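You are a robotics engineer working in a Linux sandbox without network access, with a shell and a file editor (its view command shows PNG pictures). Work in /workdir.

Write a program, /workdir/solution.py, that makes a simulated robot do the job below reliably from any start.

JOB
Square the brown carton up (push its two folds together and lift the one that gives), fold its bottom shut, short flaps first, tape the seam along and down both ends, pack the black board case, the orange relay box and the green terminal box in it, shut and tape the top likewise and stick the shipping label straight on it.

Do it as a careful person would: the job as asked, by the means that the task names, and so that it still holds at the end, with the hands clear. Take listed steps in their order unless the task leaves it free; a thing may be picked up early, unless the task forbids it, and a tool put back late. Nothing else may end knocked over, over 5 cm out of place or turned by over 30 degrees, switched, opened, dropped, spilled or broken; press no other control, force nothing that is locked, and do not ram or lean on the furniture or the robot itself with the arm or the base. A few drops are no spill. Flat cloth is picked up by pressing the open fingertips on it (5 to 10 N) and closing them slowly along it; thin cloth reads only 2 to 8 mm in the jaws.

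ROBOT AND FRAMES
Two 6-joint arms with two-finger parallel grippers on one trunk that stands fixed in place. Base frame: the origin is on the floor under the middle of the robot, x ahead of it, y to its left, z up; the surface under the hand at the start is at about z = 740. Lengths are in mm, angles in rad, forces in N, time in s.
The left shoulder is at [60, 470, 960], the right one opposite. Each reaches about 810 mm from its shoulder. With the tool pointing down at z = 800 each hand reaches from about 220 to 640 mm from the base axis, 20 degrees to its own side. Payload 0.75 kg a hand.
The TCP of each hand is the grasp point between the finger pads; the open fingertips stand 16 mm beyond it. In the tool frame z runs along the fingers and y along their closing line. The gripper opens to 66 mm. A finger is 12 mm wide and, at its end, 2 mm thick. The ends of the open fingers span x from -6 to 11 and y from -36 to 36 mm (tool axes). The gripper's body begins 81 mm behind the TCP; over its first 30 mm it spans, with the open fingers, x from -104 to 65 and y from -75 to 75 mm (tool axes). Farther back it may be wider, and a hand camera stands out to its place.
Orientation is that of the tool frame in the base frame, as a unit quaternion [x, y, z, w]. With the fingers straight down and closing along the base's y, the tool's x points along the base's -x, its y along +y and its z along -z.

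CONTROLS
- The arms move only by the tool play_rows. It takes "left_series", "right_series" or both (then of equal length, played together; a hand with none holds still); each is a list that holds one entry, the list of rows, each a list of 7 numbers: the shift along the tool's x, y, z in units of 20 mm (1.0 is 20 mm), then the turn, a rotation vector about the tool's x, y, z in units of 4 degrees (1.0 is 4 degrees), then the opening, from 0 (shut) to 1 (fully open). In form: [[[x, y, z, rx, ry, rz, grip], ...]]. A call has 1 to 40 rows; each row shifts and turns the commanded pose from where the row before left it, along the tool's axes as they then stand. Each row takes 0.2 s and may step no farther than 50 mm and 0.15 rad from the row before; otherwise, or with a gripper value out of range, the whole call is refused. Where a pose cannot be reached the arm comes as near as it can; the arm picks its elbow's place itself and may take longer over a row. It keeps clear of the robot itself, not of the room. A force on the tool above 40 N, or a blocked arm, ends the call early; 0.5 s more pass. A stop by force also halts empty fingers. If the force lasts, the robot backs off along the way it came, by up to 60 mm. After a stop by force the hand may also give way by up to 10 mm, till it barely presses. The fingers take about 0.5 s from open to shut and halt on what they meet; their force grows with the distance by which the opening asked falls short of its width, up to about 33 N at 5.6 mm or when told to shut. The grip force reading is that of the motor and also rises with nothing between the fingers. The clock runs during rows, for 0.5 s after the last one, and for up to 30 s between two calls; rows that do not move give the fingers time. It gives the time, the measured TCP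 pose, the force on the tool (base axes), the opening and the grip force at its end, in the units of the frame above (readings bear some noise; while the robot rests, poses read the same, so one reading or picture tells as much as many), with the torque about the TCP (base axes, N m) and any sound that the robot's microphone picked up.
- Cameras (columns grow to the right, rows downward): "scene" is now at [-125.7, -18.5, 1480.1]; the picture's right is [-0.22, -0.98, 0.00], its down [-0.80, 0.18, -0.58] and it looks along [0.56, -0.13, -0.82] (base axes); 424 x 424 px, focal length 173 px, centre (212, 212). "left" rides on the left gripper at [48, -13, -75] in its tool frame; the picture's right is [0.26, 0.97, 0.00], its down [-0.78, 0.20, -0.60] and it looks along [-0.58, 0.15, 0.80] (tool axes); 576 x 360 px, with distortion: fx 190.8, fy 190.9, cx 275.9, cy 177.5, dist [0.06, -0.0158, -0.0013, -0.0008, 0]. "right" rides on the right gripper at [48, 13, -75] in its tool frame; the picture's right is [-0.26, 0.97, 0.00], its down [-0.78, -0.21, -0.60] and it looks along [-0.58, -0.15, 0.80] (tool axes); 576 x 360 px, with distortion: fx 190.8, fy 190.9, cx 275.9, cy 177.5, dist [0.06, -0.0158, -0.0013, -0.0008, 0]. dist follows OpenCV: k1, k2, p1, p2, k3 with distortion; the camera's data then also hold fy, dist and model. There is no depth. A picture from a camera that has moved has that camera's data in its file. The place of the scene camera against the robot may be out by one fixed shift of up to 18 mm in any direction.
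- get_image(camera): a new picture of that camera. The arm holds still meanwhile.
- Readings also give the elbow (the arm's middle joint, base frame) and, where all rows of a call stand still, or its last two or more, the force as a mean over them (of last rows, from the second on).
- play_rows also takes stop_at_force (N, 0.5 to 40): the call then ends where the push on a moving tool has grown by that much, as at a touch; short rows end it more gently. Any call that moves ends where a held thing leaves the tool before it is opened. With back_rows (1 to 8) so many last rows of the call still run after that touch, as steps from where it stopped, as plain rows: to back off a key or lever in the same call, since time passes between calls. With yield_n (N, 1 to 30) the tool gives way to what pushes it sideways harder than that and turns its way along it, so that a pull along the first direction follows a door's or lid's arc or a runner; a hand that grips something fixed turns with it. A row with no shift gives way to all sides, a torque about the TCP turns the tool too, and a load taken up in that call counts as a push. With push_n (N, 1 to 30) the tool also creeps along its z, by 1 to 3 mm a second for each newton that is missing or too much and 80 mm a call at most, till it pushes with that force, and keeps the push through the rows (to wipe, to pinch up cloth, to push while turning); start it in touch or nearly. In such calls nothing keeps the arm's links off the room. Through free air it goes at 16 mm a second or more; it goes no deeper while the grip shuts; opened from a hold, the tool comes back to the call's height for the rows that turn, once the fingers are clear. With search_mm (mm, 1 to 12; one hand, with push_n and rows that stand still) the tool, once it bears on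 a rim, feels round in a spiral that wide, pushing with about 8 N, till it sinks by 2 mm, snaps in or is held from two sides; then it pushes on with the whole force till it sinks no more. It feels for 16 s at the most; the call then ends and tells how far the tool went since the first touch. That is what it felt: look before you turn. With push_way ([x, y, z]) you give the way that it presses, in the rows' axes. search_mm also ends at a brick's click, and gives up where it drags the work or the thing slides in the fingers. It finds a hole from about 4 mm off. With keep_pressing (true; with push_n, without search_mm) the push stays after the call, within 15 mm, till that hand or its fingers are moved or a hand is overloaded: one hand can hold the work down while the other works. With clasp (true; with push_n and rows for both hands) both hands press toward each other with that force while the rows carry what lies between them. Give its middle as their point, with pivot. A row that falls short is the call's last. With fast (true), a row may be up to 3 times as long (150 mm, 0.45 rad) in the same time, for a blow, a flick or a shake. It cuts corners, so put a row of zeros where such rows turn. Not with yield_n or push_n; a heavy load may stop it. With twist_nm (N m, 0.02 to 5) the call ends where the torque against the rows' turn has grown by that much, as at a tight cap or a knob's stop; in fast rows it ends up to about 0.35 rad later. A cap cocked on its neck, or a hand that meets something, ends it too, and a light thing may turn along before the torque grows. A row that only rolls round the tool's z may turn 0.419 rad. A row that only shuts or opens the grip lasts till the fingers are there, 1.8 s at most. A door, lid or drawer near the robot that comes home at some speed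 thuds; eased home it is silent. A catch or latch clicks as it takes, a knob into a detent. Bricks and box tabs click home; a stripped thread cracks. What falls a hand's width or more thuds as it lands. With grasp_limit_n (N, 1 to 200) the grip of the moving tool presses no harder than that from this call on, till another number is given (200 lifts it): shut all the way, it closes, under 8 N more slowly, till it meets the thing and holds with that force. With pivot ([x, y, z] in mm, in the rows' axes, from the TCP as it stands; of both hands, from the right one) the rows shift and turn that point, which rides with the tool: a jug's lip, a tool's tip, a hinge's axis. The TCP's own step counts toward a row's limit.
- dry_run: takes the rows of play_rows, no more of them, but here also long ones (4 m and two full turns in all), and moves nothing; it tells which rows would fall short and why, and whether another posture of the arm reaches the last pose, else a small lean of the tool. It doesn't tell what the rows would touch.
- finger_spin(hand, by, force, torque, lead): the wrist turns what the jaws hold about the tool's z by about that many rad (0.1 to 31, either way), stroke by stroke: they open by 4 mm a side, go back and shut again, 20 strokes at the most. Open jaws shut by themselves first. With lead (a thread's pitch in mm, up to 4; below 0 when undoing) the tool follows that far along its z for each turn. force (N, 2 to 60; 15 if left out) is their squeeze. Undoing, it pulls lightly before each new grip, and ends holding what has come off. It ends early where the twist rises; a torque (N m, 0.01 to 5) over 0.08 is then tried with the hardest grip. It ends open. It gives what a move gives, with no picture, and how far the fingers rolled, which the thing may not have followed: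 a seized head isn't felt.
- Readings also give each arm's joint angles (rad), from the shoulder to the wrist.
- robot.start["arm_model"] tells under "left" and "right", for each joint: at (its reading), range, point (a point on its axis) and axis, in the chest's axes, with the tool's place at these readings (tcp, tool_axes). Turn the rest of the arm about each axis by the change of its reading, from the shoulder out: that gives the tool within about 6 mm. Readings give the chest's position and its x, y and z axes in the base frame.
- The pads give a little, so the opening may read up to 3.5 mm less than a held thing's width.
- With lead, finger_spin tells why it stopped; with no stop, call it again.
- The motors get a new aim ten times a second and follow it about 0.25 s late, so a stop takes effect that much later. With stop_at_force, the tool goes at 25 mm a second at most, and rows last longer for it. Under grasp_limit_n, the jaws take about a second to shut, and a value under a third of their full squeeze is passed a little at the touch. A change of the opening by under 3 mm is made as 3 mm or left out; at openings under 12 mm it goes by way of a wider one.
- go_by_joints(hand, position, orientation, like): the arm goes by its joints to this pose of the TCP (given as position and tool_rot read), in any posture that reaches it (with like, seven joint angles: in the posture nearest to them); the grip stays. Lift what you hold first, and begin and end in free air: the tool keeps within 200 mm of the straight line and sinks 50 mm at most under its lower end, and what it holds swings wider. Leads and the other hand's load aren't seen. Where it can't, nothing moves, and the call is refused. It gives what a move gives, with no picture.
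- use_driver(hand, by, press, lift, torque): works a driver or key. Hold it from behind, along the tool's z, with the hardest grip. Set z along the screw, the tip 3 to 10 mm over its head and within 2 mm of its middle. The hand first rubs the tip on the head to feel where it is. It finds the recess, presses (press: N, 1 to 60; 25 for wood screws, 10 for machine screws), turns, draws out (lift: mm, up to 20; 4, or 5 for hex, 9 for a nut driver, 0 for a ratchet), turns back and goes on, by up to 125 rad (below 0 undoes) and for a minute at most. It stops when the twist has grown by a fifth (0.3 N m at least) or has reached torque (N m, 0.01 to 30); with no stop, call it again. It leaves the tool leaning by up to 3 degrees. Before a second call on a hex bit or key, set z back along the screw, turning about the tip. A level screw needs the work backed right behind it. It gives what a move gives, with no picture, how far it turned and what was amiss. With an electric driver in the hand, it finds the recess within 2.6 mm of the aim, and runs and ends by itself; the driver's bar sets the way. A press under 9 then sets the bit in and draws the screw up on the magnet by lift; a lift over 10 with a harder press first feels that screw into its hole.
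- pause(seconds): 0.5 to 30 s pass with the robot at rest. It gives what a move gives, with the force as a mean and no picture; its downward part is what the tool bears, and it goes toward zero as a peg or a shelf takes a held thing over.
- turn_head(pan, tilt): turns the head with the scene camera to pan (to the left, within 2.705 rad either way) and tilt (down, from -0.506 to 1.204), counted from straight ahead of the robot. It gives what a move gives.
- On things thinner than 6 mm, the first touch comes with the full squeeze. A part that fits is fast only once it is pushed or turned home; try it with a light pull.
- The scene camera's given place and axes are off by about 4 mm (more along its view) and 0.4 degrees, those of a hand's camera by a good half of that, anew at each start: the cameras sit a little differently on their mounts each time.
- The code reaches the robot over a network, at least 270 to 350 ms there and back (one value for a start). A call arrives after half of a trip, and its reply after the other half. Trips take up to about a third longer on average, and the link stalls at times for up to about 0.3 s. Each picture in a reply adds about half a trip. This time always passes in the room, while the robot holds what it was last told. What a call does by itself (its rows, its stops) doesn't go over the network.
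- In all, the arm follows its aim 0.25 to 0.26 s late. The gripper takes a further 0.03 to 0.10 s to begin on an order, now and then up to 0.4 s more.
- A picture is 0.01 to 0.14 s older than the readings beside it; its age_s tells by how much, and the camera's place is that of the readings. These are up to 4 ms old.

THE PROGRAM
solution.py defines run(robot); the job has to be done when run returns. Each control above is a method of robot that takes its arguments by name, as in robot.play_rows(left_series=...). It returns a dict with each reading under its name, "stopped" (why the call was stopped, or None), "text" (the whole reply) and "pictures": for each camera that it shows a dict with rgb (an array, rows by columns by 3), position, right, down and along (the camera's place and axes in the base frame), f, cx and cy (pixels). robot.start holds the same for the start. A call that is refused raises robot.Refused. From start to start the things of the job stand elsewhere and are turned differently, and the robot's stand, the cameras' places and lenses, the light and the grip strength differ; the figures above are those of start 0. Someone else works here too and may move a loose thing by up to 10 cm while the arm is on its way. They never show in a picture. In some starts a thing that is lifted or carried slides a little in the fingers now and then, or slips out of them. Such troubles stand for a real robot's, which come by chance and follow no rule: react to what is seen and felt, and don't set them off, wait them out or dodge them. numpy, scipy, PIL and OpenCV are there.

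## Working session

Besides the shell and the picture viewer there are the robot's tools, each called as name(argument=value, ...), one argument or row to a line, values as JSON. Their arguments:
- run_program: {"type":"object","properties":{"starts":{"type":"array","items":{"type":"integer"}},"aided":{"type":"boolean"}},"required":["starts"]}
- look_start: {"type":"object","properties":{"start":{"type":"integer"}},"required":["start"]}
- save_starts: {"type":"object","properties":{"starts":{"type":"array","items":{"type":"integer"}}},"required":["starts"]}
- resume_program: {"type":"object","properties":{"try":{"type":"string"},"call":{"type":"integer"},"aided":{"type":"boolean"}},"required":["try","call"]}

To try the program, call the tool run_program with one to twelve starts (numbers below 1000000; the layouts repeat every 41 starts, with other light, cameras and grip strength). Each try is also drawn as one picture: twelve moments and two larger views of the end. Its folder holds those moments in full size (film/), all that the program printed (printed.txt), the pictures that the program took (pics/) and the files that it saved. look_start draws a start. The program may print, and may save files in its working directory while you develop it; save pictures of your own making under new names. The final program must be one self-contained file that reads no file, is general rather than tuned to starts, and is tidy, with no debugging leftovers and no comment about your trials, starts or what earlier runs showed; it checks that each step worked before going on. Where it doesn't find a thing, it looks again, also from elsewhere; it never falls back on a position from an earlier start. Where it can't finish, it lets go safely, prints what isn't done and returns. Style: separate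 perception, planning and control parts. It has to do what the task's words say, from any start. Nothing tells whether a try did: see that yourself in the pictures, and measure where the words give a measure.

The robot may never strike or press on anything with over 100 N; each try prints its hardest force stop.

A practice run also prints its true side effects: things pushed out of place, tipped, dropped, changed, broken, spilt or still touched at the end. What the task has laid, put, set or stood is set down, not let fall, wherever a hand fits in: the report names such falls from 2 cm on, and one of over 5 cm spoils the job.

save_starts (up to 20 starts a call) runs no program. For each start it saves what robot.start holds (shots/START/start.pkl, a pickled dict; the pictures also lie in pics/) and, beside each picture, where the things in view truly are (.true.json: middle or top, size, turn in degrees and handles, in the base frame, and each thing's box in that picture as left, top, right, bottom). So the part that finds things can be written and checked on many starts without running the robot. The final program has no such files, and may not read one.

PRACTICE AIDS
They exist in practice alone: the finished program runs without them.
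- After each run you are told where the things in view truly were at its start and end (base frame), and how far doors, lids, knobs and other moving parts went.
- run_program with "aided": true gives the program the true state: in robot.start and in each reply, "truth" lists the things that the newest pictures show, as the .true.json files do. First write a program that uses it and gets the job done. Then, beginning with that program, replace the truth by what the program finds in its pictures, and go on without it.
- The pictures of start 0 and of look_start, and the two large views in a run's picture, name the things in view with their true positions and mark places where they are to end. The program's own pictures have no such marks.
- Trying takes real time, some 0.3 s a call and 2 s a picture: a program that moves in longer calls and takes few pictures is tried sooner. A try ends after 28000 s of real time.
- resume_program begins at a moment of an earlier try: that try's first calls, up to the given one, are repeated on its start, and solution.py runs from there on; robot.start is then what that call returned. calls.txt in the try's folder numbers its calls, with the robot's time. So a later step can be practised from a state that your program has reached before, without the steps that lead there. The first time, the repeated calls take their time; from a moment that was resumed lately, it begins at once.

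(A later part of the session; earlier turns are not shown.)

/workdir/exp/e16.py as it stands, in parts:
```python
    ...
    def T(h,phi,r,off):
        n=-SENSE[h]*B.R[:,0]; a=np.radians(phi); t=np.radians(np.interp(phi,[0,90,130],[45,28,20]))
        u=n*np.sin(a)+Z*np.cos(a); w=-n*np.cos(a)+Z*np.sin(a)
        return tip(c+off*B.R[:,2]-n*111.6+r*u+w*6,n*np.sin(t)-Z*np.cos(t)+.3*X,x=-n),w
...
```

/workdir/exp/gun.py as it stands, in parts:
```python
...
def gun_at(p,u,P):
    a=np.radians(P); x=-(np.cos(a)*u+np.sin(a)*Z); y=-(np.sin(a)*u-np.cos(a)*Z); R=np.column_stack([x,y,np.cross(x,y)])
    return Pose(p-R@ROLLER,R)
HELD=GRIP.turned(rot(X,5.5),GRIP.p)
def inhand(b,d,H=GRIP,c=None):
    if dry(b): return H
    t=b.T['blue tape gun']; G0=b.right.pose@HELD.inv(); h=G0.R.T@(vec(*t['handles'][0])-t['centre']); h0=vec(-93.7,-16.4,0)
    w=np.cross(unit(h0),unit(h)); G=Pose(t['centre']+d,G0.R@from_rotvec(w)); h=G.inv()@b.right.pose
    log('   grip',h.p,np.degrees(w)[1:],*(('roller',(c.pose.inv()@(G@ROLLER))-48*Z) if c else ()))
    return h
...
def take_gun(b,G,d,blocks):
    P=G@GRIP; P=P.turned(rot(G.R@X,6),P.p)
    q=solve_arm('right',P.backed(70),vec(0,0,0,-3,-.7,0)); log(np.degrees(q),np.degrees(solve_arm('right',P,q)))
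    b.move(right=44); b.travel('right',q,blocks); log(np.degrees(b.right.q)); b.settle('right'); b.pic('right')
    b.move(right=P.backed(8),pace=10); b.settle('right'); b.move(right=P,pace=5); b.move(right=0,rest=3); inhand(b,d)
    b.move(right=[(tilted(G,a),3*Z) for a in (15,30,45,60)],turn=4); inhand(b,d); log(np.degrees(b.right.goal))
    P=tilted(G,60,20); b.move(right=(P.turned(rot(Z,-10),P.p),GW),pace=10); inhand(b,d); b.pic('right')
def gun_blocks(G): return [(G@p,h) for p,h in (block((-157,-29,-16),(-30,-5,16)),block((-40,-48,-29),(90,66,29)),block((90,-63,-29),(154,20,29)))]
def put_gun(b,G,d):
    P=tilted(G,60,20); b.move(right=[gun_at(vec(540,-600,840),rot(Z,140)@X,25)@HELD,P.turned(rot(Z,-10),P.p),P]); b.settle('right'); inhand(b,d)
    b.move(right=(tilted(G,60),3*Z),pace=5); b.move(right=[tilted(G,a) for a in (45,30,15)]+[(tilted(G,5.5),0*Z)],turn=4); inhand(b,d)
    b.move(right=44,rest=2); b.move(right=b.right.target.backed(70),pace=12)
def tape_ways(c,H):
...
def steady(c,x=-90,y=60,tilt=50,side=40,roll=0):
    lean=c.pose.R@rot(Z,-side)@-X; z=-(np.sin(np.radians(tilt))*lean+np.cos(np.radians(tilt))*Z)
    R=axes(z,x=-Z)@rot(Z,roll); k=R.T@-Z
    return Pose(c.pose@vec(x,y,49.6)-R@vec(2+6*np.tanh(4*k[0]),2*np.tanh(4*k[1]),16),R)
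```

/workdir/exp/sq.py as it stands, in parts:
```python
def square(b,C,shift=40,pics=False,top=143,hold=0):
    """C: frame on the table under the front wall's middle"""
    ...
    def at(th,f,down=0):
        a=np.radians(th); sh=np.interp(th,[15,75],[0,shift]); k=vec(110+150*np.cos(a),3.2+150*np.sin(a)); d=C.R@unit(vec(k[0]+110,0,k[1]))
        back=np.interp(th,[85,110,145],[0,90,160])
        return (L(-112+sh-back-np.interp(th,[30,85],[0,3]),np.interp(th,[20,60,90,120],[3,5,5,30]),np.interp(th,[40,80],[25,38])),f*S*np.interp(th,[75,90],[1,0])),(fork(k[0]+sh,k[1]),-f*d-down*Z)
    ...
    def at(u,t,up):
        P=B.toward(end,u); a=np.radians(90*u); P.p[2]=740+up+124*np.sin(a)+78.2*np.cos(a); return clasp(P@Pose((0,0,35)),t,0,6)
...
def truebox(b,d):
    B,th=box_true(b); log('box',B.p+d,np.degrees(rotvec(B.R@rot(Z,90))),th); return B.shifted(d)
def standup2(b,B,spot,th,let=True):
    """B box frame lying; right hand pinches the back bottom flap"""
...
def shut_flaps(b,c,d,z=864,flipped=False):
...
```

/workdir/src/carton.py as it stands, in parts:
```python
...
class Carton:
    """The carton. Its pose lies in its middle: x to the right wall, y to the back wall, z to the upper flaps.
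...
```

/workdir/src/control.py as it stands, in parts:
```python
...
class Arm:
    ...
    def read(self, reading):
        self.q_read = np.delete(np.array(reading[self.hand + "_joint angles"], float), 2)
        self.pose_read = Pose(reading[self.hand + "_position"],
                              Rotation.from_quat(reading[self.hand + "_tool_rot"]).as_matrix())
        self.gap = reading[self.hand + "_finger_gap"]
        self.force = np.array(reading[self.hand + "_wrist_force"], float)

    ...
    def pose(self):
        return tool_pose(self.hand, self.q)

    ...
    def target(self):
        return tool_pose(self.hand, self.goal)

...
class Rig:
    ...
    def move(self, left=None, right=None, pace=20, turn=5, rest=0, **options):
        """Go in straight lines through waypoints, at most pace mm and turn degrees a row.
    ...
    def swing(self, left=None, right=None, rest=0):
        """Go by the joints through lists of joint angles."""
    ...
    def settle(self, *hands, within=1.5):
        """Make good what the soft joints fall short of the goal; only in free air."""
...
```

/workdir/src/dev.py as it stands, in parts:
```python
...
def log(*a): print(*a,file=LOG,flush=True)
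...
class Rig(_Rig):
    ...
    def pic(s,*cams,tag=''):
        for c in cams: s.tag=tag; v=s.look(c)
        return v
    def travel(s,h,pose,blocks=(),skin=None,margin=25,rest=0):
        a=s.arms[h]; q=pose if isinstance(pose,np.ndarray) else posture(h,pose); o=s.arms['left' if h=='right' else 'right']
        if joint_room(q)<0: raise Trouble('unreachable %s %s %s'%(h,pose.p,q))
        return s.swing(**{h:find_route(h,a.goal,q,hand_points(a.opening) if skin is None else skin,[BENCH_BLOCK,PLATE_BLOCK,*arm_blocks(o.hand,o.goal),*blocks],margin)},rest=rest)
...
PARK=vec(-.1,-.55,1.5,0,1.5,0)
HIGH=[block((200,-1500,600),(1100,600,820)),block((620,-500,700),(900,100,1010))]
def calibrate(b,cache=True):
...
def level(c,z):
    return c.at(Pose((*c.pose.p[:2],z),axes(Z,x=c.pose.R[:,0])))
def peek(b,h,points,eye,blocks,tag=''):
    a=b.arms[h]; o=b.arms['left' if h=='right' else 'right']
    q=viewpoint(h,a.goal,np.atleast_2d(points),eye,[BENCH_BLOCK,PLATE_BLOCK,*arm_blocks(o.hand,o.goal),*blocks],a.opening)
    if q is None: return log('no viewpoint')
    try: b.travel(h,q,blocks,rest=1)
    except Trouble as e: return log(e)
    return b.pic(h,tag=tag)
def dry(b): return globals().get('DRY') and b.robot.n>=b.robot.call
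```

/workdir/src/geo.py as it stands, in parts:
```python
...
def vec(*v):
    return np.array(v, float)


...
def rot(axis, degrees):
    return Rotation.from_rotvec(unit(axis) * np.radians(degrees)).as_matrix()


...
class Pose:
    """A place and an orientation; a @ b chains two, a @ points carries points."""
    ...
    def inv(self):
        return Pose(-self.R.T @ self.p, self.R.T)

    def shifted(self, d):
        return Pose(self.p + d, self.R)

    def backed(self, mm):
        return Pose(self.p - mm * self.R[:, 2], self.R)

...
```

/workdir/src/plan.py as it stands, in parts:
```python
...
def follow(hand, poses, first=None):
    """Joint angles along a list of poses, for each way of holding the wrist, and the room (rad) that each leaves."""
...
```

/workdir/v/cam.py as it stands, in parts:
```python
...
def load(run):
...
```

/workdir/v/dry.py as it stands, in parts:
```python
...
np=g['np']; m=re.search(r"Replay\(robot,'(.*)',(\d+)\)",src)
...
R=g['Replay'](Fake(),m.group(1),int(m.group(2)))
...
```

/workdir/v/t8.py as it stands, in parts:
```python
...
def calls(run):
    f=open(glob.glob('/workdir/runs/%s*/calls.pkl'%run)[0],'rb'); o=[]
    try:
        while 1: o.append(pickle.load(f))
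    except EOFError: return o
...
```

```bash
cd /workdir; cat exp/e22.py; cat v/dry.py v/audit.py v/a1.py v/show.py v/zoom.py v/lib.py; ls runs; ls cal; ls runs/036*
```

```text
exec(open('/workdir/exp/sq.py').read())
exec(open('/workdir/exp/gun.py').read())
def run(robot):
    b=Rig(robot); p=calibrate(b); b.swing(left=[PARK],right=[PARK])
    d=np.r_[p[:2]-b.T['brown carton']['centre'][:2],0]; s17=p[0]>400
    square(b,Pose((*p[:2],740),rot(Z,p[2])),pics=True,top=143 if s17 else 135,hold=0 if s17 else 3)
    B=truebox(b,d); standup2(b,B,(385,-118,-81),85,False)
    c=level(true_carton(b,d),864); c=c.at(c.pose.shifted(c.pose.R[:,0]*9))
    c=shut_flaps(b,c,d)
    t=b.T['blue tape gun']; G=Pose(t['centre'],rot(Z,t['yaw'])).shifted(d)
    blocks=c.blocks()+HIGH
    for eye,at in (((100,-50,150),(135,-40,10)),((60,50,120),(135,-40,10))):
        try: b.move(right=66); b.travel('right',look_pose('right',G@vec(*eye),G@vec(*at),-X if eye[0]<150 else -Z),blocks,rest=1); b.pic('right',tag='head')
        except Trouble as e: log(e)
    take_gun(b,G,d,blocks)
    u=-c.pose.R[:,0]; T=c.pose@(49.6*Z)
    W=lambda s,z,P,H=HELD:gun_at(T+s*u+z*Z,u,P)@H
    way=[gun_at(vec(540,-600,840),rot(Z,140)@X,25)@HELD,W(-200,-20,90),W(-150,-55,100)]
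    log(follow('right',[b.right.target]+way,b.right.goal)[0])
    b.move(right=way); b.settle('right'); b.pic('scene'); H=inhand(b,d,GRIP,c); b.pic('left')
    b.move(right=W(-128,-55,100,H),pace=5); inhand(b,d,H,c)
    b.move(right=(W(-125,-55,100,H),GW+3*u),pace=5,rest=2); inhand(b,d,H,c); b.pic('left','scene')
    b.move(right=W(-125,-25,100,H),pace=5); inhand(b,d,H,c)
    b.move(right=W(-125,0,100,H),pace=5); inhand(b,d,H,c); b.pic('scene')
    b.move(right=[(W(-121,8,100,H),GW+2*u-3*Z),(W(-113,12,98,H),GW-8*Z),W(-90,12,92,H)],pace=5); inhand(b,d,H,c); b.pic('left')
    b.move(right=W(-50,12,82,H),pace=6); inhand(b,d,H,c); b.pic('left')
    b.move(right=W(-10,12,75,H),pace=6); inhand(b,d,H,c); b.pic('left','scene')
    b.move(right=[(W(-35,13,90,H),GW-10*Z),(W(-25,13,105,H),GW-12*Z+4*u)],pace=6,turn=3); inhand(b,d,H,c)
    b.move(right=W(5,13,105,H),pace=6); inhand(b,d,H,c)
    b.move(left=(b.left.target.backed(15),0*Z),pace=8); b.move(left=b.left.target.backed(60)); b.pic('left')
    seam=c.pose@np.array([(x,0,50) for x in (-110,0,110)])
    gb=lambda ss:blocks+sum([gun_blocks(W(*x)@H.inv())+arm_blocks('right',solve_arm('right',W(*x),b.right.goal)) for x in ss],[])
    peek(b,'left',seam,c.pose@vec(-10,170,160),gb([(5,13,105),(100,13,105)]))
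    for s in (50,100): b.move(right=W(s,13,105,H),pace=6); inhand(b,d,H,c)
    b.pic('left')
    peek(b,'left',c.pose@np.array([(-125,0,50),(-125,0,-20),(-60,0,50)]),c.pose@vec(-160,150,70),gb([(100,13,105),(120,10,70),(125,0,45),(125,-60,45),(160,-60,75)]))
    def corner(a,P,N): n=np.cos(np.radians(a))*Z+np.sin(np.radians(a))*u; t=np.cross(np.cross(Z,u),n); return (gun_at(T+112*u+13*n,u,P)@H,GW-N*n+3*t)
    b.move(right=[corner(0,100,9),corner(30,80,6),corner(60,60,4),corner(90,45,2)],pace=6,turn=3); inhand(b,d,H,c); b.pic('left')
    for z in (-20,-40,-60): b.move(right=W(124,z,45,H),pace=5); inhand(b,d,H,c)
    b.pic('left')
    for P in (55,65,75): b.move(right=(W(126+(P-45)*.5,-60,P,H),GW-3*Z),pace=5,turn=3); inhand(b,d,H,c); b.pic('left')
    b.move(right=W(160,-60,75,H),pace=5); inhand(b,d,H,c); b.pic('left','scene')
    log(np.degrees(b.right.q))
    b.move(right=[(b.right.pose.shifted(vec(-20,0,40)),GW),W(130,60,70),W(0,90,90),W(-200,60,90)]); b.pic('scene')
    c=level(true_carton(b,d),864); blocks=c.blocks()+HIGH+gun_blocks(b.right.target@HELD.inv())
    peek(b,'left',c.pose@np.array([(-113,0,50),(-113,0,-50)]),c.pose@vec(-230,0,60),blocks)
    b.move(right=W(-330,60,90))
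    peek(b,'left',c.pose@np.array([(113,0,50),(-113,0,50)]),c.pose@vec(0,0,200),blocks)
    b.travel('left',PARK,HIGH)
    put_gun(b,G,d)
    peek(b,'right',c.pose@np.array([(113,0,50),(113,0,-50)]),c.pose@vec(240,0,60),c.blocks()+HIGH)
# dry.py : run solution.py offline, on the recorded prefix, then with an ideal fake robot
import sys,os,re
os.chdir('/tmp'); src=open('/workdir/solution.py').read(); g={}
exec(compile(src,'solution.py','exec'),g)
np=g['np']; m=re.search(r"Replay\(robot,'(.*)',(\d+)\)",src)
class Fake:
    Refused=RuntimeError
    def __getattr__(s,name):
        def f(**kw):
            b=g['_b']; r={k:v for k,v in b.last.items() if k!='pictures'}; r['stopped']=None; r['text']=''
            for h,a in b.arms.items():
                q=a.goal-a.zero; P=g['tool_pose'](h,q); r[h+'_joint angles']=np.insert(q,2,0); r[h+'_position']=P.p; r[h+'_tool_rot']=g['Rotation'].from_matrix(P.R).as_quat()
            if name=='get_image': r['pictures']=R.start['pictures']
            return r
        return f
init=g['Rig'].__init__
def hook(s,r): g['_b']=s; init(s,r)
g['Rig'].__init__=hook
if 'inhand' in src or 1: g['DRY']=True
R=g['Replay'](Fake(),m.group(1),int(m.group(2)))
try: g['_run'](R)
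finally:
    L=open('/tmp/log.txt').read().split('\n'); i=[k for k,l in enumerate(L) if l.startswith('#%s '%m.group(2))]
    print('\n'.join(l[:110] for l in L[i[0] if i else 0:] if not l.startswith('#') or len(sys.argv)>1)); print(L[-2][:100])
"""kinematic audit: ideal robot, reports tight postures"""
import sys,os; sys.path.insert(0,'/workdir/v')
from lib import *
import lib, traceback
g=vars(lib); os.chdir('/tmp'); exec(open('/workdir/src/dev.py').read(),g)
def use(*fs):
    for f in fs: exec(compile(open('/workdir/exp/%s.py'%f).read(),f,'exec'),g)
class Ideal(g['Rig']):
    def __init__(s):
        class R: start=start(17); n=0; call=0
        super().__init__(R); s.rows=[]; s.line=0
    def play(s,paths,rest=0,**k):
        fr=[f for f in traceback.extract_stack() if f.filename not in('control','plan','<string>') and 'audit' not in f.filename][-1]; s.robot.n+=1
        for step in zip(*paths.values()):
            for h,(q,o,p) in zip(paths,step): a=s.arms[h]; a.goal=q; a.q_read=q-a.zero; a.opening=a.gap=o; a.push=p
            s.rows.append(((fr.filename[-8:],fr.lineno),set(paths),{h:(a.goal,a.opening) for h,a in s.arms.items()},sys._getframe(1).f_code.co_name))
        return True
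    def look(s,c): return None
    def call(s,*a,**k): return {}
    def report(s,verbose=False):
        out={}
        for where,hs,st,kind in s.rows:
            for h in hs:
                q,o=st[h]; w=arm_chain(h,q)[1]-SHOULDER[h]; oh='left' if h=='right' else 'right'
                v=vec(np.degrees(min((q-JOINT_LOW).min(),(JOINT_HIGH-q).min())),np.degrees(q[2]),np.degrees(abs(q[4])) if kind=='move' else 99,np.hypot(*w[:2]),clearance(h,q,hand_points(o),arm_blocks(oh,st[oh][0])),clearance(h,q,hand_points(o,False),[BENCH_BLOCK,PLATE_BLOCK]))
                out[where,h]=np.minimum(out.get((where,h),v),v)
        lim=vec(9,60,14,190,15,12); names='lim q3 q5 axis other bench'.split(); res=[]
        for (where,h),v in out.items():
            bad=' '.join('%s=%.0f'%(n,x) for n,x,l in zip(names,v,lim) if x<l or verbose)
            if bad: res.append('%s:%d%s %s'%(*where,h[0].upper(),bad))
        return res
g['DRY']=True
def put(b,h,q,o=0): a=b.arms[h]; a.goal=q; a.q_read=q; a.opening=o
from audit import *
use('sq','gun')
for z in (864,792):
  for x,y,yaw in ((385,-118,-81),(385,-140,-70),(375,-140,-70),(385,-160,-70),(385,-140,-60),(370,-170,-80)):
    b=Ideal(); c=Carton(Pose((x,y,z),rot(Z,yaw))); g['true_carton']=lambda *a:c
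    P=g['pinch'](c,BACK,25,52); put(b,'left',g['PARK']); r,path=follow('right',[P]); put(b,'right',path[0])
    try: g['shut_flaps'](b,c,0,z); e=''
    except Trouble as t: e=t
    print(z,x,y,yaw,np.degrees(path[0]).round(),e,b.report())
import sys,pickle,glob,numpy as np,cv2
# show.py run cols scale [indices]
sys.path.insert(0,'/workdir/v')
from cam import load
run=sys.argv[1]; rec=load(run); cols=int(sys.argv[2]); sc=float(sys.argv[3])
idx=range(len(rec))
if len(sys.argv)>4:
    idx=[]
    for a in sys.argv[4:]:
        if ':' in a: x,y=a.split(':'); idx+=list(range(len(rec)))[slice(int(x) if x else None,int(y) if y else None)]
        elif a.lstrip('-').isdigit(): idx.append(int(a)%len(rec))
        else: idx+=[i for i,r in enumerate(rec) if a in r['tag'] or a==r['cam']]
W,H=int(576*sc),int(360*sc); ims=[]
for i in idx:
    r=rec[i]; p=r['pic']; im=p['rgb']
    if isinstance(im,bytes): im=cv2.imdecode(np.frombuffer(im,np.uint8),1)
    if r['cam']=='scene':
        d=np.array([400,-150,850.])-p['position']; z=d@p['along']; u=p['cx']+p['f']*(d@p['right'])/z; v=p['cy']+p['f']*(d@p['down'])/z
        k=W/(p['f']*1000/z); M=np.array([[k,0,W/2-k*u],[0,k,H/2-k*v]]); im=cv2.warpAffine(im,M,(W,H),flags=cv2.INTER_CUBIC)
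    else:
        im=cv2.resize(im[::-1,::-1] if p['down'][2]>-.3 else im,(W,H),interpolation=cv2.INTER_CUBIC if sc>1 else cv2.INTER_AREA)
    im=np.ascontiguousarray(im); cv2.putText(im,f"{i} #{r['n']} {r['cam'][0]} {r['tag']}",(4,14),0,.5,(255,255,0),1,cv2.LINE_AA); ims.append(im)
while len(ims)%cols: ims.append(np.zeros((H,W,3),np.uint8))
cv2.imwrite('v/a.png',np.vstack([np.hstack(ims[i:i+cols]) for i in range(0,len(ims),cols)])[:,:,::-1]); print(run,len(rec))
import sys,numpy as np,cv2
# zoom.py run size idx:u,v,half ...   (u,v in shown (upright) picture of 576x360; scene: raw px)
sys.path.insert(0,'/workdir/v')
from cam import load
rec=load(sys.argv[1]); S=int(sys.argv[2]); ims=[]
for a in sys.argv[3:]:
    i,w=a.split(':'); u,v,h=map(float,w.split(',')); r=rec[int(i)]; p=r['pic']; im=p['rgb']
    if r['cam']!='scene' and p['down'][2]>-.3: im=im[::-1,::-1]
    k=S/2/h; im=cv2.warpAffine(np.ascontiguousarray(im),np.array([[k,0,S/2-k*u],[0,k,S/2-k*v]]),(S,S),flags=cv2.INTER_CUBIC)
    cv2.putText(im,f"{i} #{r['n']}",(4,14),0,.5,(255,255,0),1,cv2.LINE_AA); ims.append(im)
cv2.imwrite('v/a.png',np.hstack(ims)[:,:,::-1])
import sys; sys.path.insert(0,'/workdir/v')
from cam import load,save
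from truth import truth
import pickle,glob,time
for _f in open('/workdir/src/ORDER').read().split(): exec(compile(open('/workdir/src/%s.py'%_f).read(),_f,'exec'))
np.set_printoptions(precision=2,suppress=True,linewidth=200)
def view_of(r,zero=None,mount=None):
    arm=None
    if r['cam']!='scene':
        arm=Arm(r['cam'],r['last'])
        if zero is None and 'cal' in r: zero,mount=r['cal'][0],Pose(*r['cal'][1:])
        if zero is not None: arm.calibrate(zero,mount)
    return View(r['pic'],arm)
def start(s): return pickle.load(open(f'/workdir/shots/{s}/start.pkl','rb'))
__all__=[k for k in list(globals()) if not k.startswith('__')]
002_start1
004_start0
005_start3
006_start5
007_start7
008_start7
009_start7
010_start7
011_start7
012_start7
013_start48
013_start7
014_start34
015_start34
016_start17
016_start34
017_start17
017_start34
018_start17
018_start34
019_start17
019_start34
020_start17
020_start34
021_start17
022_start17
023_start17
024_start17
025_start17
026_start17
027_start17
028_start17
029_start17
030_start17
031_start17
032_start17
033_start17
034_start17
035_start17
036_start17
333_115_978_367_-198_986.pkl
376_181_1002_330_-126_1050.pkl
calls.pkl
calls.txt
film
film.png
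log.txt
pics
printed.txt
recs.pkl
solution.py
```

View /workdir/runs/036_start17/film.png

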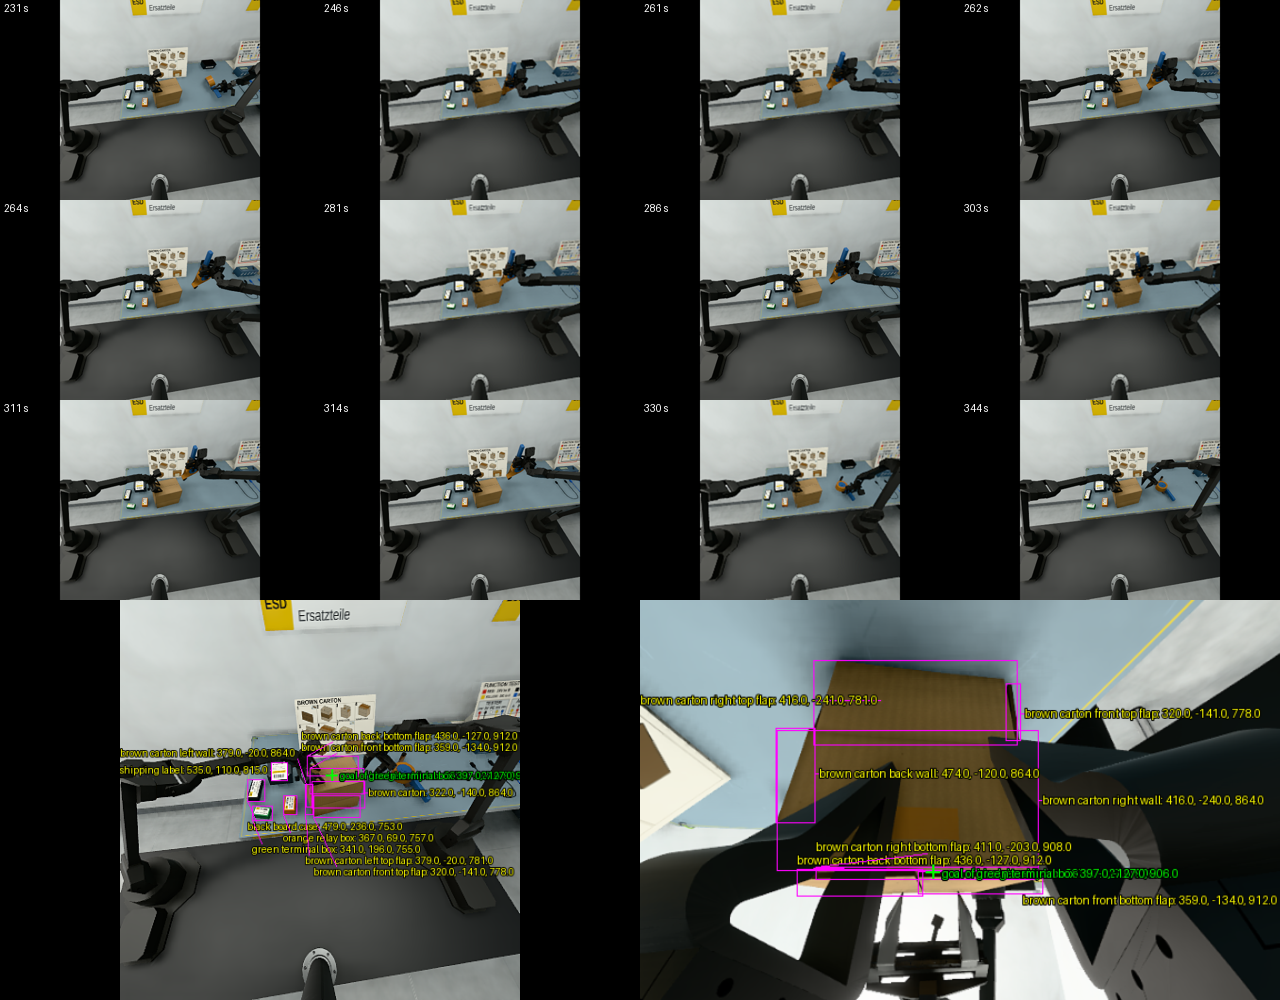

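```bash
cd /workdir; ./lg 0 020_start17 | head -40; cat runs/020_start17/solution.py | tail -22; cat v/a2.py v/a3.py
```

```text
21:34:48
runs/020_start17
#1 L(323 495 1268) e(-1 -1 0)0 F(5 -1 6) R(321 -496 1268) e(-3 1 0)0 F(2 -0 4) |carton (425 -135 742) y-90 t0 
#2 L(426 -3 826) e(2 -2 2)1 F(-8 10 2) Lw=2.0 
#3 R(428 -390 850) e(1 1 -0)1 F(1 -1 4) Lw=2.0 |gun (449 -533 769) y5 t0 
#4 L(426 -6 772) e(1 -2 3)0 F(-5 6 4) R(428 -381 790) e(1 2 -0)0 F(1 0 5) Lw=2.0 
#5 L(425 -7 759) e(0 -1 1)0 F(-8 8 4) R(428 -379 779) e(0 3 -1)0 F(-1 -0 3) Lw=2.0 
#6 L(424 -6 756) e(-1 -1 -1)0 F(3 -3 1) R(428 -381 779) e(1 0 0)0 F(1 0 -7) Lw=2.0 
#7 L(425 -4 759) e(0 1 2)0 F(8 -8 -7) Lw=2.0 
#8 L(425 -6 758) e(1 -1 0)1 F(-1 -0 4) R(427 -382 779) e(-1 -0 -0)0 F(8 -0 -6) Lw=2.0 
#9 L(427 -14 759) e(3 -0 1)0 F(-11 11 4) R(426 -372 779) e(-1 -1 -0)0 F(6 -1 -5) Lw=2.0 
#10 L(424 -16 758) e(-0 -2 1)1 F(-3 18 3) R(427 -370 778) e(-1 1 -1)1 F(3 -15 -6) Lw=2.0 |carton (424 -134 742) y-90 t0 
#11 L(424 -15 757) e(-1 -2 -0)1 F(-2 19 3) R(426 -370 792) e(-2 0 -2)1 F(5 -16 -8) Lw=7.2 |carton (424 -135 742) y-90 t0 
#12 L(423 -15 757) e(-2 -2 -0)1 F(-8 24 2) R(425 -366 810) e(-2 0 -2)0 F(-0 -13 -6) Lw=14.1 |carton (423 -135 742) y-90 t0 
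#13 L(424 -20 757) e(-1 -0 -0)1 F(-11 23 3) R(427 -363 836) e(0 1 -1)1 F(1 -9 -5) Lw=24.7 |carton (424 -140 742) y-90 t0 
#14 L(424 -42 758) e(-1 -2 -0)0 F(6 -2 -2) R(427 -326 903) e(-0 0 -0)1 F(2 -4 -4) Lw=60.8 |carton (424 -165 743) y-90 t1 
#15 L(425 51 780) e(1 -1 1)0 F(9 -8 -8) R(423 -193 908) e(-3 5 -2)1 F(-6 -4 4) Lw=117.0 |carton (423 -175 742) y-89 t0 
#16 L(425 107 783) e(1 -2 1)0 F(8 -6 -6) R(434 -142 880) e(8 0 17)2 F(-10 -11 23) g64.9 Lw=135.0 |carton (432 -160 742) y-90 t0 
#17 pic scene 
#18 R(427 -269 924) e(0 0 0)1 F(9 3 -2) Lw=85.6 |carton (421 -171 742) y-89 t0 
#19 L(425 98 842) e(1 0 -0)0 F(0 0 -7) R(426 -302 958) e(-1 -0 -2)0 F(2 1 -6) Lw=85.0 |carton (421 -171 742) y-90 t0 
#20 pic scene 
box [ 419.6 -174.6 818.3] [0. 0. 0.6] 85.0
#21 L(420 -10 887) e(2 -0 0)1 F(-8 6 3) g40.1 R(421 -339 885) e(-0 -0 -1)1 F(-6 1 2) g40.1 Lw=85.0 
#22 L(420 -11 858) e(2 -1 1)1 F(-5 5 4) g40.1 R(422 -339 856) e(1 -0 -0)1 F(-4 1 4) g40.1 Lw=85.0 
#23 L(417 -10 855) e(-1 -0 -2)0 F(-2 0 3) g40.1 Lw=85.0 
#24 L(418 -9 857) e(-0 1 0)1 F(5 -5 -8) g40.1 Lw=85.0 
#25 L(421 -44 856) e(3 1 -1)0 F(-8 9 4) g40.1 R(420 -305 855) e(-0 -1 -2)1 F(8 -2 -6) g40.1 Lw=85.2 |carton (421 -169 742) y-90 t0 
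#26 L(420 -45 857) e(1 -0 0)0 F(-7 12 4) g40.1 R(419 -304 855) e(-2 0 -2)1 F(2 -6 -6) g40.1 Lw=85.0 |carton (420 -168 742) y-90 t0 
#27 L(411 -53 873) e(-7 -8 5)1 F(5 -4 -6) g40.1 R(415 -298 866) e(-5 6 -3)1 F(4 -1 -7) g40.1 Lw=63.9 |carton (422 -147 760) y-89 t10 
#28 L(418 -47 922) e(-9 -9 2)1 F(2 -1 5) g40.1 R(423 -288 918) e(-6 9 -2)1 F(0 -1 3) g40.1 Lw=77.9 |carton (417 -150 756) y-92 t8 
#29 pic scene 
#30 L(435 -33 919) e(13 -4 43)6 F(9 -4 18) g36.0 R(418 -284 874) e(-4 6 -2)1 F(2 -3 3) g39.8 Lw=87.8 |carton (417 -151 742) y-92 t0 
#31 pic scene 
#32 L(436 -34 918) e(14 -5 54)7 F(-4 9 30) g36.0 R(419 -285 870) e(-3 6 6)2 F(-7 -6 15) g41.1 Lw=87.4 |carton (416 -151 742) y-92 t0 
#33 L(435 -35 918) e(13 -6 54)7 F(-4 4 29) g36.0 R(422 -289 865) e(0 1 1)1 F(-0 0 4) g40.1 Lw=87.1 
#34 L(437 -2 916) e(15 -3 52)7 F(4 -4 18) g36.0 R(420 -320 863) e(-2 1 -1)0 F(-3 1 4) g40.1 Lw=99.6 
#35 pic scene 
box [ 415. -135.6 817.5] [ 0. 0. -2.3] 99.6
#36 L(424 2 934) e(2 1 -0)1 F(7 -8 -8) g40.1 R(420 -321 932) e(-2 -0 -2)0 F(6 1 -9) g40.1 Lw=85.6 |carton (416 -151 742) y-91 t0 


exec(open('/workdir/exp/sq.py').read())
def run(robot):
    b=Rig(robot); p=calibrate(b); b.swing(left=[PARK],right=[PARK])
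    d=np.r_[p[:2]-b.T['brown carton']['centre'][:2],0]; s17=p[0]>400
    square(b,Pose((*p[:2],740),rot(Z,p[2])),pics=True,top=143 if s17 else 135,hold=0 if s17 else 3)
    B=truebox(b,d); standup(b,B,(385,-160,-90)); b.pic('scene'); B=truebox(b,d)
    c=B.p+44.4*Z
    def T(h,phi,r):
        n=-SENSE[h]*B.R[:,0]; a=np.radians(phi); t=np.radians(np.interp(phi,[0,90,130],[55,30,18]))
        u=n*np.sin(a)+Z*np.cos(a); w=-n*np.cos(a)+Z*np.sin(a)
        return tip(c-n*111.6+r*u+w*4,n*np.sin(t)-Z*np.cos(t),x=-n),0
    both=lambda l:{h:[T(h,*x) for x in l] for h in HANDS}
    b.move(**{h:b.arms[h].target.shifted(70*Z) for h in HANDS}); b.move(**both([(-25,60)])); b.settle(*HANDS)
    b.move(**both([(0,55),(20,52),(40,48)]),pace=8); b.move(**both([(20,52),(0,55),(-10,55)]),pace=8)
    b.move(**both([(20,52),(40,48),(60,45),(75,42),(90,40)]),pace=8); b.pic('scene'); b.move(**both([(70,45),(45,50),(20,52)]),pace=8)
    b.move(**both([(40,48),(60,45),(75,38),(90,32),(110,28),(125,26)]),pace=6); b.pic('scene'); b.call('pause',seconds=5); b.move(**both([(100,30),(70,45),(45,50),(20,52)]),pace=8)
    b.call('pause',seconds=10); b.pic('scene')

_run=run
def run(robot): _run(Replay(robot))
from audit import *
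use('sq','gun'); H=g['HELD']
LEAF=block((620,-500,700),(900,100,1010))
for z in (864,792):
  for x,y,yaw in ((385,-140,-70),):
    c=Carton(Pose((x,y,z),rot(Z,yaw))); w=g['tape_ways'](c,H)
    room,path=follow('right',[p for k in w for p,_ in w[k]]); print(z,room,min(np.degrees(q[2]) for q in path),np.degrees(path[0]))
    room,path=follow('right',[w['half'][-1][0]]+[p for k in ('rest','over','down','cut') for p,_ in w[k]])
    B=sum([g['gun_blocks'](tool_pose('right',q)@H.inv())+arm_blocks('right',q) for q in path[::2]],[])
    res=[]
    for x0,tilt,side,roll in itertools.product((-95,-70,-40),(35,45,55,65),(25,35,45,55,65),(0,45,90,135,180,-45,-90,-135)):
        P=g['steady'](c,x0,62,tilt,side,roll); r,p=follow('left',[P])
        if r<.15 or p[0][2]<np.radians(55): continue
        cl=clearance('left',p[0],hand_points(0),B); top=clearance('left',p[0],hand_points(0,False),c.at(c.pose).blocks()[::3]+[LEAF,BENCH_BLOCK])
        res.append((round(min(cl,top)),x0,tilt,side,roll,round(r,2),np.degrees(p[0]).round().tolist()))
    for r in sorted(res)[::-1][:7]: print(r)
from lib import *
def dense(op):
    g=lib._grid if False else None
import lib
G=lib._grid if hasattr(lib,'_grid') else _grid
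palm=np.vstack([G((-20,20,3),(-75,75,9),(-81,-105,3)),G((45,68,3),(-28,28,3),(-72,-95,3)),G((-104,-40,5),(-25,25,3),(-90,-150,5)),G((-32,32,3),(-32,32,3),(-110,-220,12))])
for up in ((0,0,-40,0),(-30,0,-40,0),(-40,0,-40,0),(-40,-40,-40,-40),(0,-40,0,-40),(-44,0,-44,-44)):
    c=Carton(Pose((0,0,740+49.6)),90,up,(90,)*4); B=c.blocks()
    for name,yaw in (('rail along',0),('rail across',90)):
      o=''
      for xo in (0,30,60):
        best=(-99,)
        for t,y,lean in itertools.product(range(-10,36,5),range(-10,41,5),(0,8,16) if yaw==0 else (0,)):
            R=rot(Z,yaw)@rot(Y,-lean)@rot(X,t)@axes(-Z,x=-Y)
            p=vec(xo,y,746.4+12) if yaw==0 else vec(-y,xo*.6,746.4+12)
            P=Pose(p-R@vec(2,0,16),R); f=FINGER_POINTS+33*Y
            d=distances(P@palm,B).min()
            if d>best[0]+.5: best=(round(d),t,y,lean)
        o+=' | x=%d %s'%(xo,best)
      print(up,name,o)
```

```bash
cd /workdir; cat > exp/e24.py <<'E'
exec(open('/workdir/exp/sq.py').read())
exec(open('/workdir/exp/gun.py').read())
def run(robot):
    b=Rig(robot); p=calibrate(b); b.swing(left=[PARK],right=[PARK])
    d=np.r_[p[:2]-b.T['brown carton']['centre'][:2],0]; s17=p[0]>400
    square(b,Pose((*p[:2],740),rot(Z,p[2])),pics=True,top=143 if s17 else 135,hold=0 if s17 else 3)
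    B=truebox(b,d); standup2(b,B,(385,-140,-70),85,False)
    if dry(b):
        global true_carton
        true_carton=lambda *a,**k:Carton(Pose((385,-140,864),rot(Z,-70)))
    c=level(true_carton(b,d),864); c=c.at(c.pose.shifted(c.pose.R[:,0]*9))
    c=shut_flaps(b,c,d)
    t=b.T['blue tape gun']; G=Pose(t['centre'],rot(Z,t['yaw'])).shifted(d)
    blocks=c.blocks()+HIGH
    take_gun(b,G,d,blocks)
    w=tape_ways(c,HELD)
    b.move(right=[gun_at(vec(540,-600,840),rot(Z,140)@X,25)@HELD]+w['near']); b.settle('right'); b.pic('scene'); H=inhand(b,d,HELD,c); b.pic('left')
    w=tape_ways(c,H)
    for k in ('touch','up','corner','half'):
        b.move(right=w[k],pace=6,turn=3); inhand(b,d,H,c)
    b.pic('left','scene')
    b.move(left=(b.left.target.backed(15),0*Z),pace=8); b.move(left=b.left.target.backed(60)); b.pic('left')
    c=level(true_carton(b,d),864)
    S=steady(c,-95,62,58,42,0); room,path=follow('left',[S.shifted(30*Z),S]); log(room,np.degrees(path[0]))
    b.move(left=0); b.travel('left',path[0],c.blocks()+gun_blocks(b.right.target@H.inv())+HIGH,margin=20); b.settle('left')
    b.move(left=S,pace=6); b.move(left=-15*Z); b.pic('left')
    w=tape_ways(c,H)
    for k in ('rest','over','down'):
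        for x in w[k]: b.move(right=x,pace=6,turn=3); inhand(b,d,H,c)
        b.pic('left')
    b.pic('scene')
    for x in w['cut']: b.move(right=x,pace=8,turn=3); inhand(b,d,H,c); b.pic('left')
    u=-c.pose.R[:,0]; T=c.pose@(49.6*Z); W=lambda s,z,P:gun_at(T+s*u+z*Z,u,P)@H
    b.move(right=[W(200,50,80),W(100,70,85)]); b.pic('left')
    b.move(left=(b.left.target.backed(15),0*Z),pace=8); b.move(left=b.left.target.backed(60))
    b.move(right=[W(0,90,90),W(-200,60,90)]); b.pic('scene')
    c=level(true_carton(b,d),864); blocks=c.blocks()+HIGH+gun_blocks(b.right.target@HELD.inv())
    b.move(left=66); peek(b,'left',c.pose@np.array([(-113,0,50),(-113,0,-50)]),c.pose@vec(-230,0,60),blocks)
    b.move(right=W(-330,60,90))
    b.travel('left',PARK,HIGH)
    put_gun(b,G,d)
    peek(b,'right',c.pose@np.array([(113,0,50),(113,0,-50)]),c.pose@vec(240,0,60),c.blocks()+HIGH)
E
./mk exp/e24.py 020_start17 20; timeout 250 python3 v/dry.py
```

```text
21:35:07
box [ 419.6 -174.6  818.3] [0.  0.  0.6] 85.0
0.14281716580352954 [ 0.7  0.6  2.9  2.9  1.9 -1.6]
[ -18.1   15.1  118.2 -172.7  -49.3  -28. ] [ -17.    25.2  120.3 -170.7  -37.1  -29.5]
[ -18.1   15.1  118.2 -172.7  -49.3  -28. ]
[ -39.8   48.1   91.1 -142.1  -91.1  -62.4]
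0.45190790679482795 [ 38.6  42.   63.1  61.1  68.1 -94.6]

#126 pic right 
```

resume_program(
  try="020_start17",
  call=20,
  aided=true,
)

```text
start 17: the program crashed; ended at 61 s after 2 calls; force stops 0; side effects: none; picture: runs/037_start17/film.png
truly, at the start (base frame, mm): brown carton middle [425.0, -135.0, 742.0], turned -90.0 degrees; black board case middle [479.0, 236.0, 753.0], turned 173.0 degrees; brown carton inside top [383.0, -135.0, 818.0], turned -90.0 degrees; orange relay box middle [367.0, 69.0, 757.0], turned 174.0 degrees; green terminal box middle [341.0, 196.0, 755.0], turned 75.0 degrees; shipping label middle [535.0, 110.0, 815.0], turned -90.0 degrees; brown carton back bottom flap middle [339.0, -285.0, 751.0], turned to 0.0 degrees (shut 90.0, open 0.0); brown carton front bottom flap middle [339.0, -135.0, 742.0], turned to 0.0 degrees (shut 90.0, open 0.0); brown carton back wall middle [425.0, -285.0, 751.0], turned to 178.0 degrees (shut 90.0, open 0.0); brown carton left bottom flap middle [343.0, -100.0, 748.0], turned to 0.0 degrees (shut 90.0, open 0.0); brown carton left wall middle [425.0, -100.0, 748.0], turned to 2.0 degrees (shut 90.0, open 0.0); brown carton back top flap middle [511.0, -285.0, 751.0], turned to 0.0 degrees (shut 90.0, open 0.0); brown carton front top flap middle [511.0, -135.0, 742.0], turned to 0.0 degrees (shut 90.0, open 0.0); brown carton left top flap middle [507.0, -100.0, 748.0], turned to 0.0 degrees (shut 90.0, open 0.0); label feeder middle [561.0, 110.0, 777.0], turned -90.0 degrees; blue tape gun middle [449.0, -533.0, 769.0], turned 5.0 degrees
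truly, at the end (base frame, mm): brown carton middle [421.0, -171.0, 742.0], turned -90.0 degrees; black board case middle [479.0, 236.0, 753.0], turned 173.0 degrees; orange relay box middle [367.0, 69.0, 757.0], turned 174.0 degrees; green terminal box middle [341.0, 196.0, 755.0], turned 75.0 degrees; shipping label middle [535.0, 110.0, 815.0], turned -90.0 degrees; brown carton back bottom flap middle [335.0, -185.0, 895.0], turned to 0.0 degrees (shut 90.0, open 0.0); brown carton right bottom flap middle [339.0, -290.0, 818.0], turned to -0.0 degrees (shut 90.0, open 0.0); brown carton back wall middle [421.0, -184.0, 895.0], turned to 95.0 degrees (shut 90.0, open 0.0); brown carton right wall middle [422.0, -290.0, 818.0], turned to 85.0 degrees (shut 90.0, open 0.0); brown carton front bottom flap middle [334.0, -172.0, 742.0], turned to 0.1 degrees (shut 90.0, open 0.0); label feeder middle [561.0, 110.0, 777.0], turned -90.0 degrees; brown carton left bottom flap middle [337.0, -67.0, 819.0], turned to 0.0 degrees (shut 90.0, open 0.0); brown carton back top flap middle [507.0, -183.0, 895.0], turned to 0.0 degrees (shut 90.0, open 0.0); brown carton left wall middle [420.0, -66.0, 819.0], turned to 85.0 degrees (shut 90.0, open 0.0); brown carton right top flap middle [504.0, -289.0, 818.0], turned to -0.0 degrees (shut 90.0, open 0.0); brown carton left top flap middle [502.0, -65.0, 819.0], turned to 0.0 degrees (shut 90.0, open 0.0)
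truly, parts that move: brown carton back bottom flap turns from 90 (shut) to 0 (open) degrees: 0 at the start, 0 to 0 on the way, 0 at the end; brown carton front bottom flap turns from 90 (shut) to 0 (open) degrees: 0 at the start, 0 to 0.1 on the way, 0.1 at the end; brown carton back wall turns from 90 (shut) to 0 (open) degrees: 178 at the start, 95 to 178 on the way, 95 at the end; brown carton left bottom flap turns from 90 (shut) to 0 (open) degrees: 0 at the start, 0 to 0 on the way, 0 at the end; brown carton left wall turns from 90 (shut) to 0 (open) degrees: 2 at the start, 2 to 85 on the way, 85 at the end; brown carton back top flap turns from 90 (shut) to 0 (open) degrees: 0 at the start, 0 to 0 on the way, 0 at the end; brown carton front top flap turns from 90 (shut) to 0 (open) degrees: 0 at the start, 0 to 0.1 on the way, 0.1 at the end; brown carton left top flap turns from 90 (shut) to 0 (open) degrees: 0 at the start, 0 to 0 on the way, 0 at the end
Traceback (most recent call last):
  File "solution.py", line 968, in run
    def run(robot): _run(Replay(robot,'020_start17',20))
                    ~~~~^^^^^^^^^^^^^^^^^^^^^^^^^^^^^^^^
  File "solution.py", line 930, in run
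    B=truebox(b,d); standup2(b,B,(385,-140,-70),85,False)
                    ~~~~~~~~^^^^^^^^^^^^^^^^^^^^^^^^^^^^^
  File "<string>", line 62, in standup2
  File "solution.py", line 857, in travel
    return s.swing(**{h:find_route(h,a.goal,q,hand_points(a.opening) if skin is None else skin,[BENCH_BLOCK,PLATE_BLOCK,*arm_blocks(o.hand,o.goal),*blocks],margin)},rest=rest)
           ~~~~~~~^^^^^^^^^^^^^^^^^^^^^^^^^^^^^^^^^^^^^^^^^^^^^^^^^^^^^^^^^^^^^^^^^^^^^^^^^^^^^^^^^^^^^^^^^^^^^^^^^^^^^^^^^^^^^^^^^^^^^^^^^^^^^^^^^^^^^^^^^^^^^^^^^^^^^^^^^^^^^
  File "solution.py", line 370, in swing
    return self.play({hand: path + path[-1:] * (length - len(path)) for hand, path in paths.items()}, rest)
           ~~~~~~~~~^^^^^^^^^^^^^^^^^^^^^^^^^^^^^^^^^^^^^^^^^^^^^^^^^^^^^^^^^^^^^^^^^^^^^^^^^^^^^^^^^^^^^^^
  File "solution.py", line 849, in play
    if not ok and s.strict and 'stop_at_force' not in k and s.n>s.robot.call: raise Trouble('stopped')
                                                                              ^^^^^^^^^^^^^^^^^^^^^^^^
<run_path>.Trouble: stopped
```

```bash
cd /workdir; ./lg 19; python3 - <<'E'
import pickle
f=open('/workdir/runs/037_start17/calls.pkl','rb')
L=[]
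try:
    while 1: L.append(pickle.load(f))
except EOFError: pass
print(L[-1][2]['text'])
E
```

```text
21:35:44
runs/037_start17
#19 L(425 98 842) e(1 0 -0)0 F(0 0 -7) R(426 -302 958) e(-1 -0 -2)0 F(2 1 -6) 
#20 pic scene 
box [ 419.6 -174.6 818.3] [0. 0. 0.6] 85.0
0.14281716580352954 [ 0.7 0.6 2.9 2.9 1.9 -1.6]
#21 L(425 176 903) e(1 -2 0)1 F(10 -4 -4) R(426 -303 959) e(-0 -1 -1)1 F(3 1 -5) g29.9 
#22 R(278 -227 915) e(7 9 20)7 F(3 2 5) g29.9 right hand out of reach, approached as far as the arm can: row 23 (row 23: the arm would meet the robot's body; short by 12.
           ~~~~~~~~~^^^^^^^^^^^^^^^^^^^^^^^^^^^^^^^^^^^^^^^^^^^^^^^^^^^^^^^^^^^^^^^^^^^^^^^^^^^^^^^^^^^^^^^
  File "solution.py", line 849, in play
    if not ok and s.strict and 'stop_at_force' not in k and s.n>s.robot.call: raise Trouble('stopped')
                                                                              ^^^^^^^^^^^^^^^^^^^^^^^^
<run_path>.Trouble: stopped
time_s: 60.7
left_position: [430.5, 173.6, 908.2]
left_tool_rot: [-0.02, 0.94, -0.339, 0.014]
left_wrist_force: [8.1, -2.8, -4.8]
left_ft_torque: [-0.05, -0.11, 0.18]
left_finger_gap: 0.0
left_finger_force: 21.4
left_joint angles: [0.436, 0.314, 0.0, 1.838, 0.869, 0.827, -0.08]
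left_elbow: [195.0, 407.0, 1227.0]
right_position: [288.9, -234.6, 918.8]
right_tool_rot: [0.239, 0.619, 0.717, 0.214]
right_wrist_force: [3.3, 1.9, 4.6]
right_ft_torque: [-0.04, 0.08, 0.07]
right_finger_gap: 29.9
right_finger_force: 0.0
right_joint angles: [0.632, 0.541, 0.0, 2.845, 2.843, 1.923, -1.566]
right_elbow: [225.9, -349.2, 1185.9]
right hand out of reach, approached as far as the arm can: row 23 (row 23: the arm would meet the robot's body; short by 12.0 mm and 0.052 rad)
right joints allow a turn about the tool's z of: [1.745, -1.396]
chest position: [0.0, 0.1, 960.0]
chest axes: [[1.0, 0.0, 0.0], [0.0, 1.0, 0.0], [0.0, 0.0, 1.0]]
head pan, tilt: [-0.126, 0.963]
```

```bash
cd /workdir; cat v/lay.py; cd v; timeout 100 python3 lay.py; cat truth.py
```

```text
from lib import *
W=330; ims=[]
names=['black board case','orange relay box','green terminal box']
for s in range(40):
    T=truth(s); im=np.full((200,W,3),255,np.uint8); k=.27
    px=lambda p:(int((400-p[1])*k),int((860-p[0])*k))
    def rect(c,size,yaw,col,off=(0,0)):
        P=Pose((*c[:2],0),rot(Z,yaw)); cv2.fillPoly(im,[np.array([px(P@vec(off[0]+a*size[0]/2,off[1]+b*size[1]/2,0)) for a,b in((1,1),(1,-1),(-1,-1),(-1,1))])],col)
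    for h in HANDS: cv2.circle(im,px(SHOULDER[h]),int(580*k),(200,200,200),1)
    if 'brown carton' in T: t=T['brown carton']; rect(t['centre'],(370,248),t['yaw'],(90,140,190),(75,0))
    o=''
    for n,c in zip(names,((0,0,0),(0,120,255),(0,160,0))):
        if n in T: t=T[n]; rect(t['centre'],t['size'],t['yaw'],c); o+=' %d/%d'%tuple(np.hypot(*(vec(*t['centre'])-SHOULDER[h])[:2]) for h in HANDS)
    if 'label feeder' in T: t=T['label feeder']; rect(t['centre'],t['size'],t['yaw'],(150,150,150)); o+=' F%d'%np.hypot(*(vec(*t['centre'])-SHOULDER['left'])[:2])
    if 'blue tape gun' in T: t=T['blue tape gun']; rect(t['centre'],(125,22),t['yaw'],(255,0,0),(-94,-17)); rect(t['centre'],(112,112),t['yaw'],(255,120,0),(33,9)); rect(t['centre'],(60,30),t['yaw'],(255,120,0),(120,-45))
    cv2.line(im,px((230,0)),px((700,0)),(0,0,255),1); cv2.line(im,px((230,400)),px((230,-800)),(0,0,255),1)
    cv2.putText(im,str(s)+o,(2,12),0,.4,(0,0,0),1); cv2.rectangle(im,(0,0),(W-1,199),(0,0,0)); ims.append(im)
cv2.imwrite('a.png',np.vstack([np.hstack(ims[i:i+5]) for i in range(0,40,5)]))
import json,glob
def truth(s):
    d={}
    for f in glob.glob(f'/workdir/shots/{s}/pics/*.true.json'):
        j=json.load(open(f))
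        for t in (j if isinstance(j,list) else j['things']): d[t['name']]=t
    return d
```

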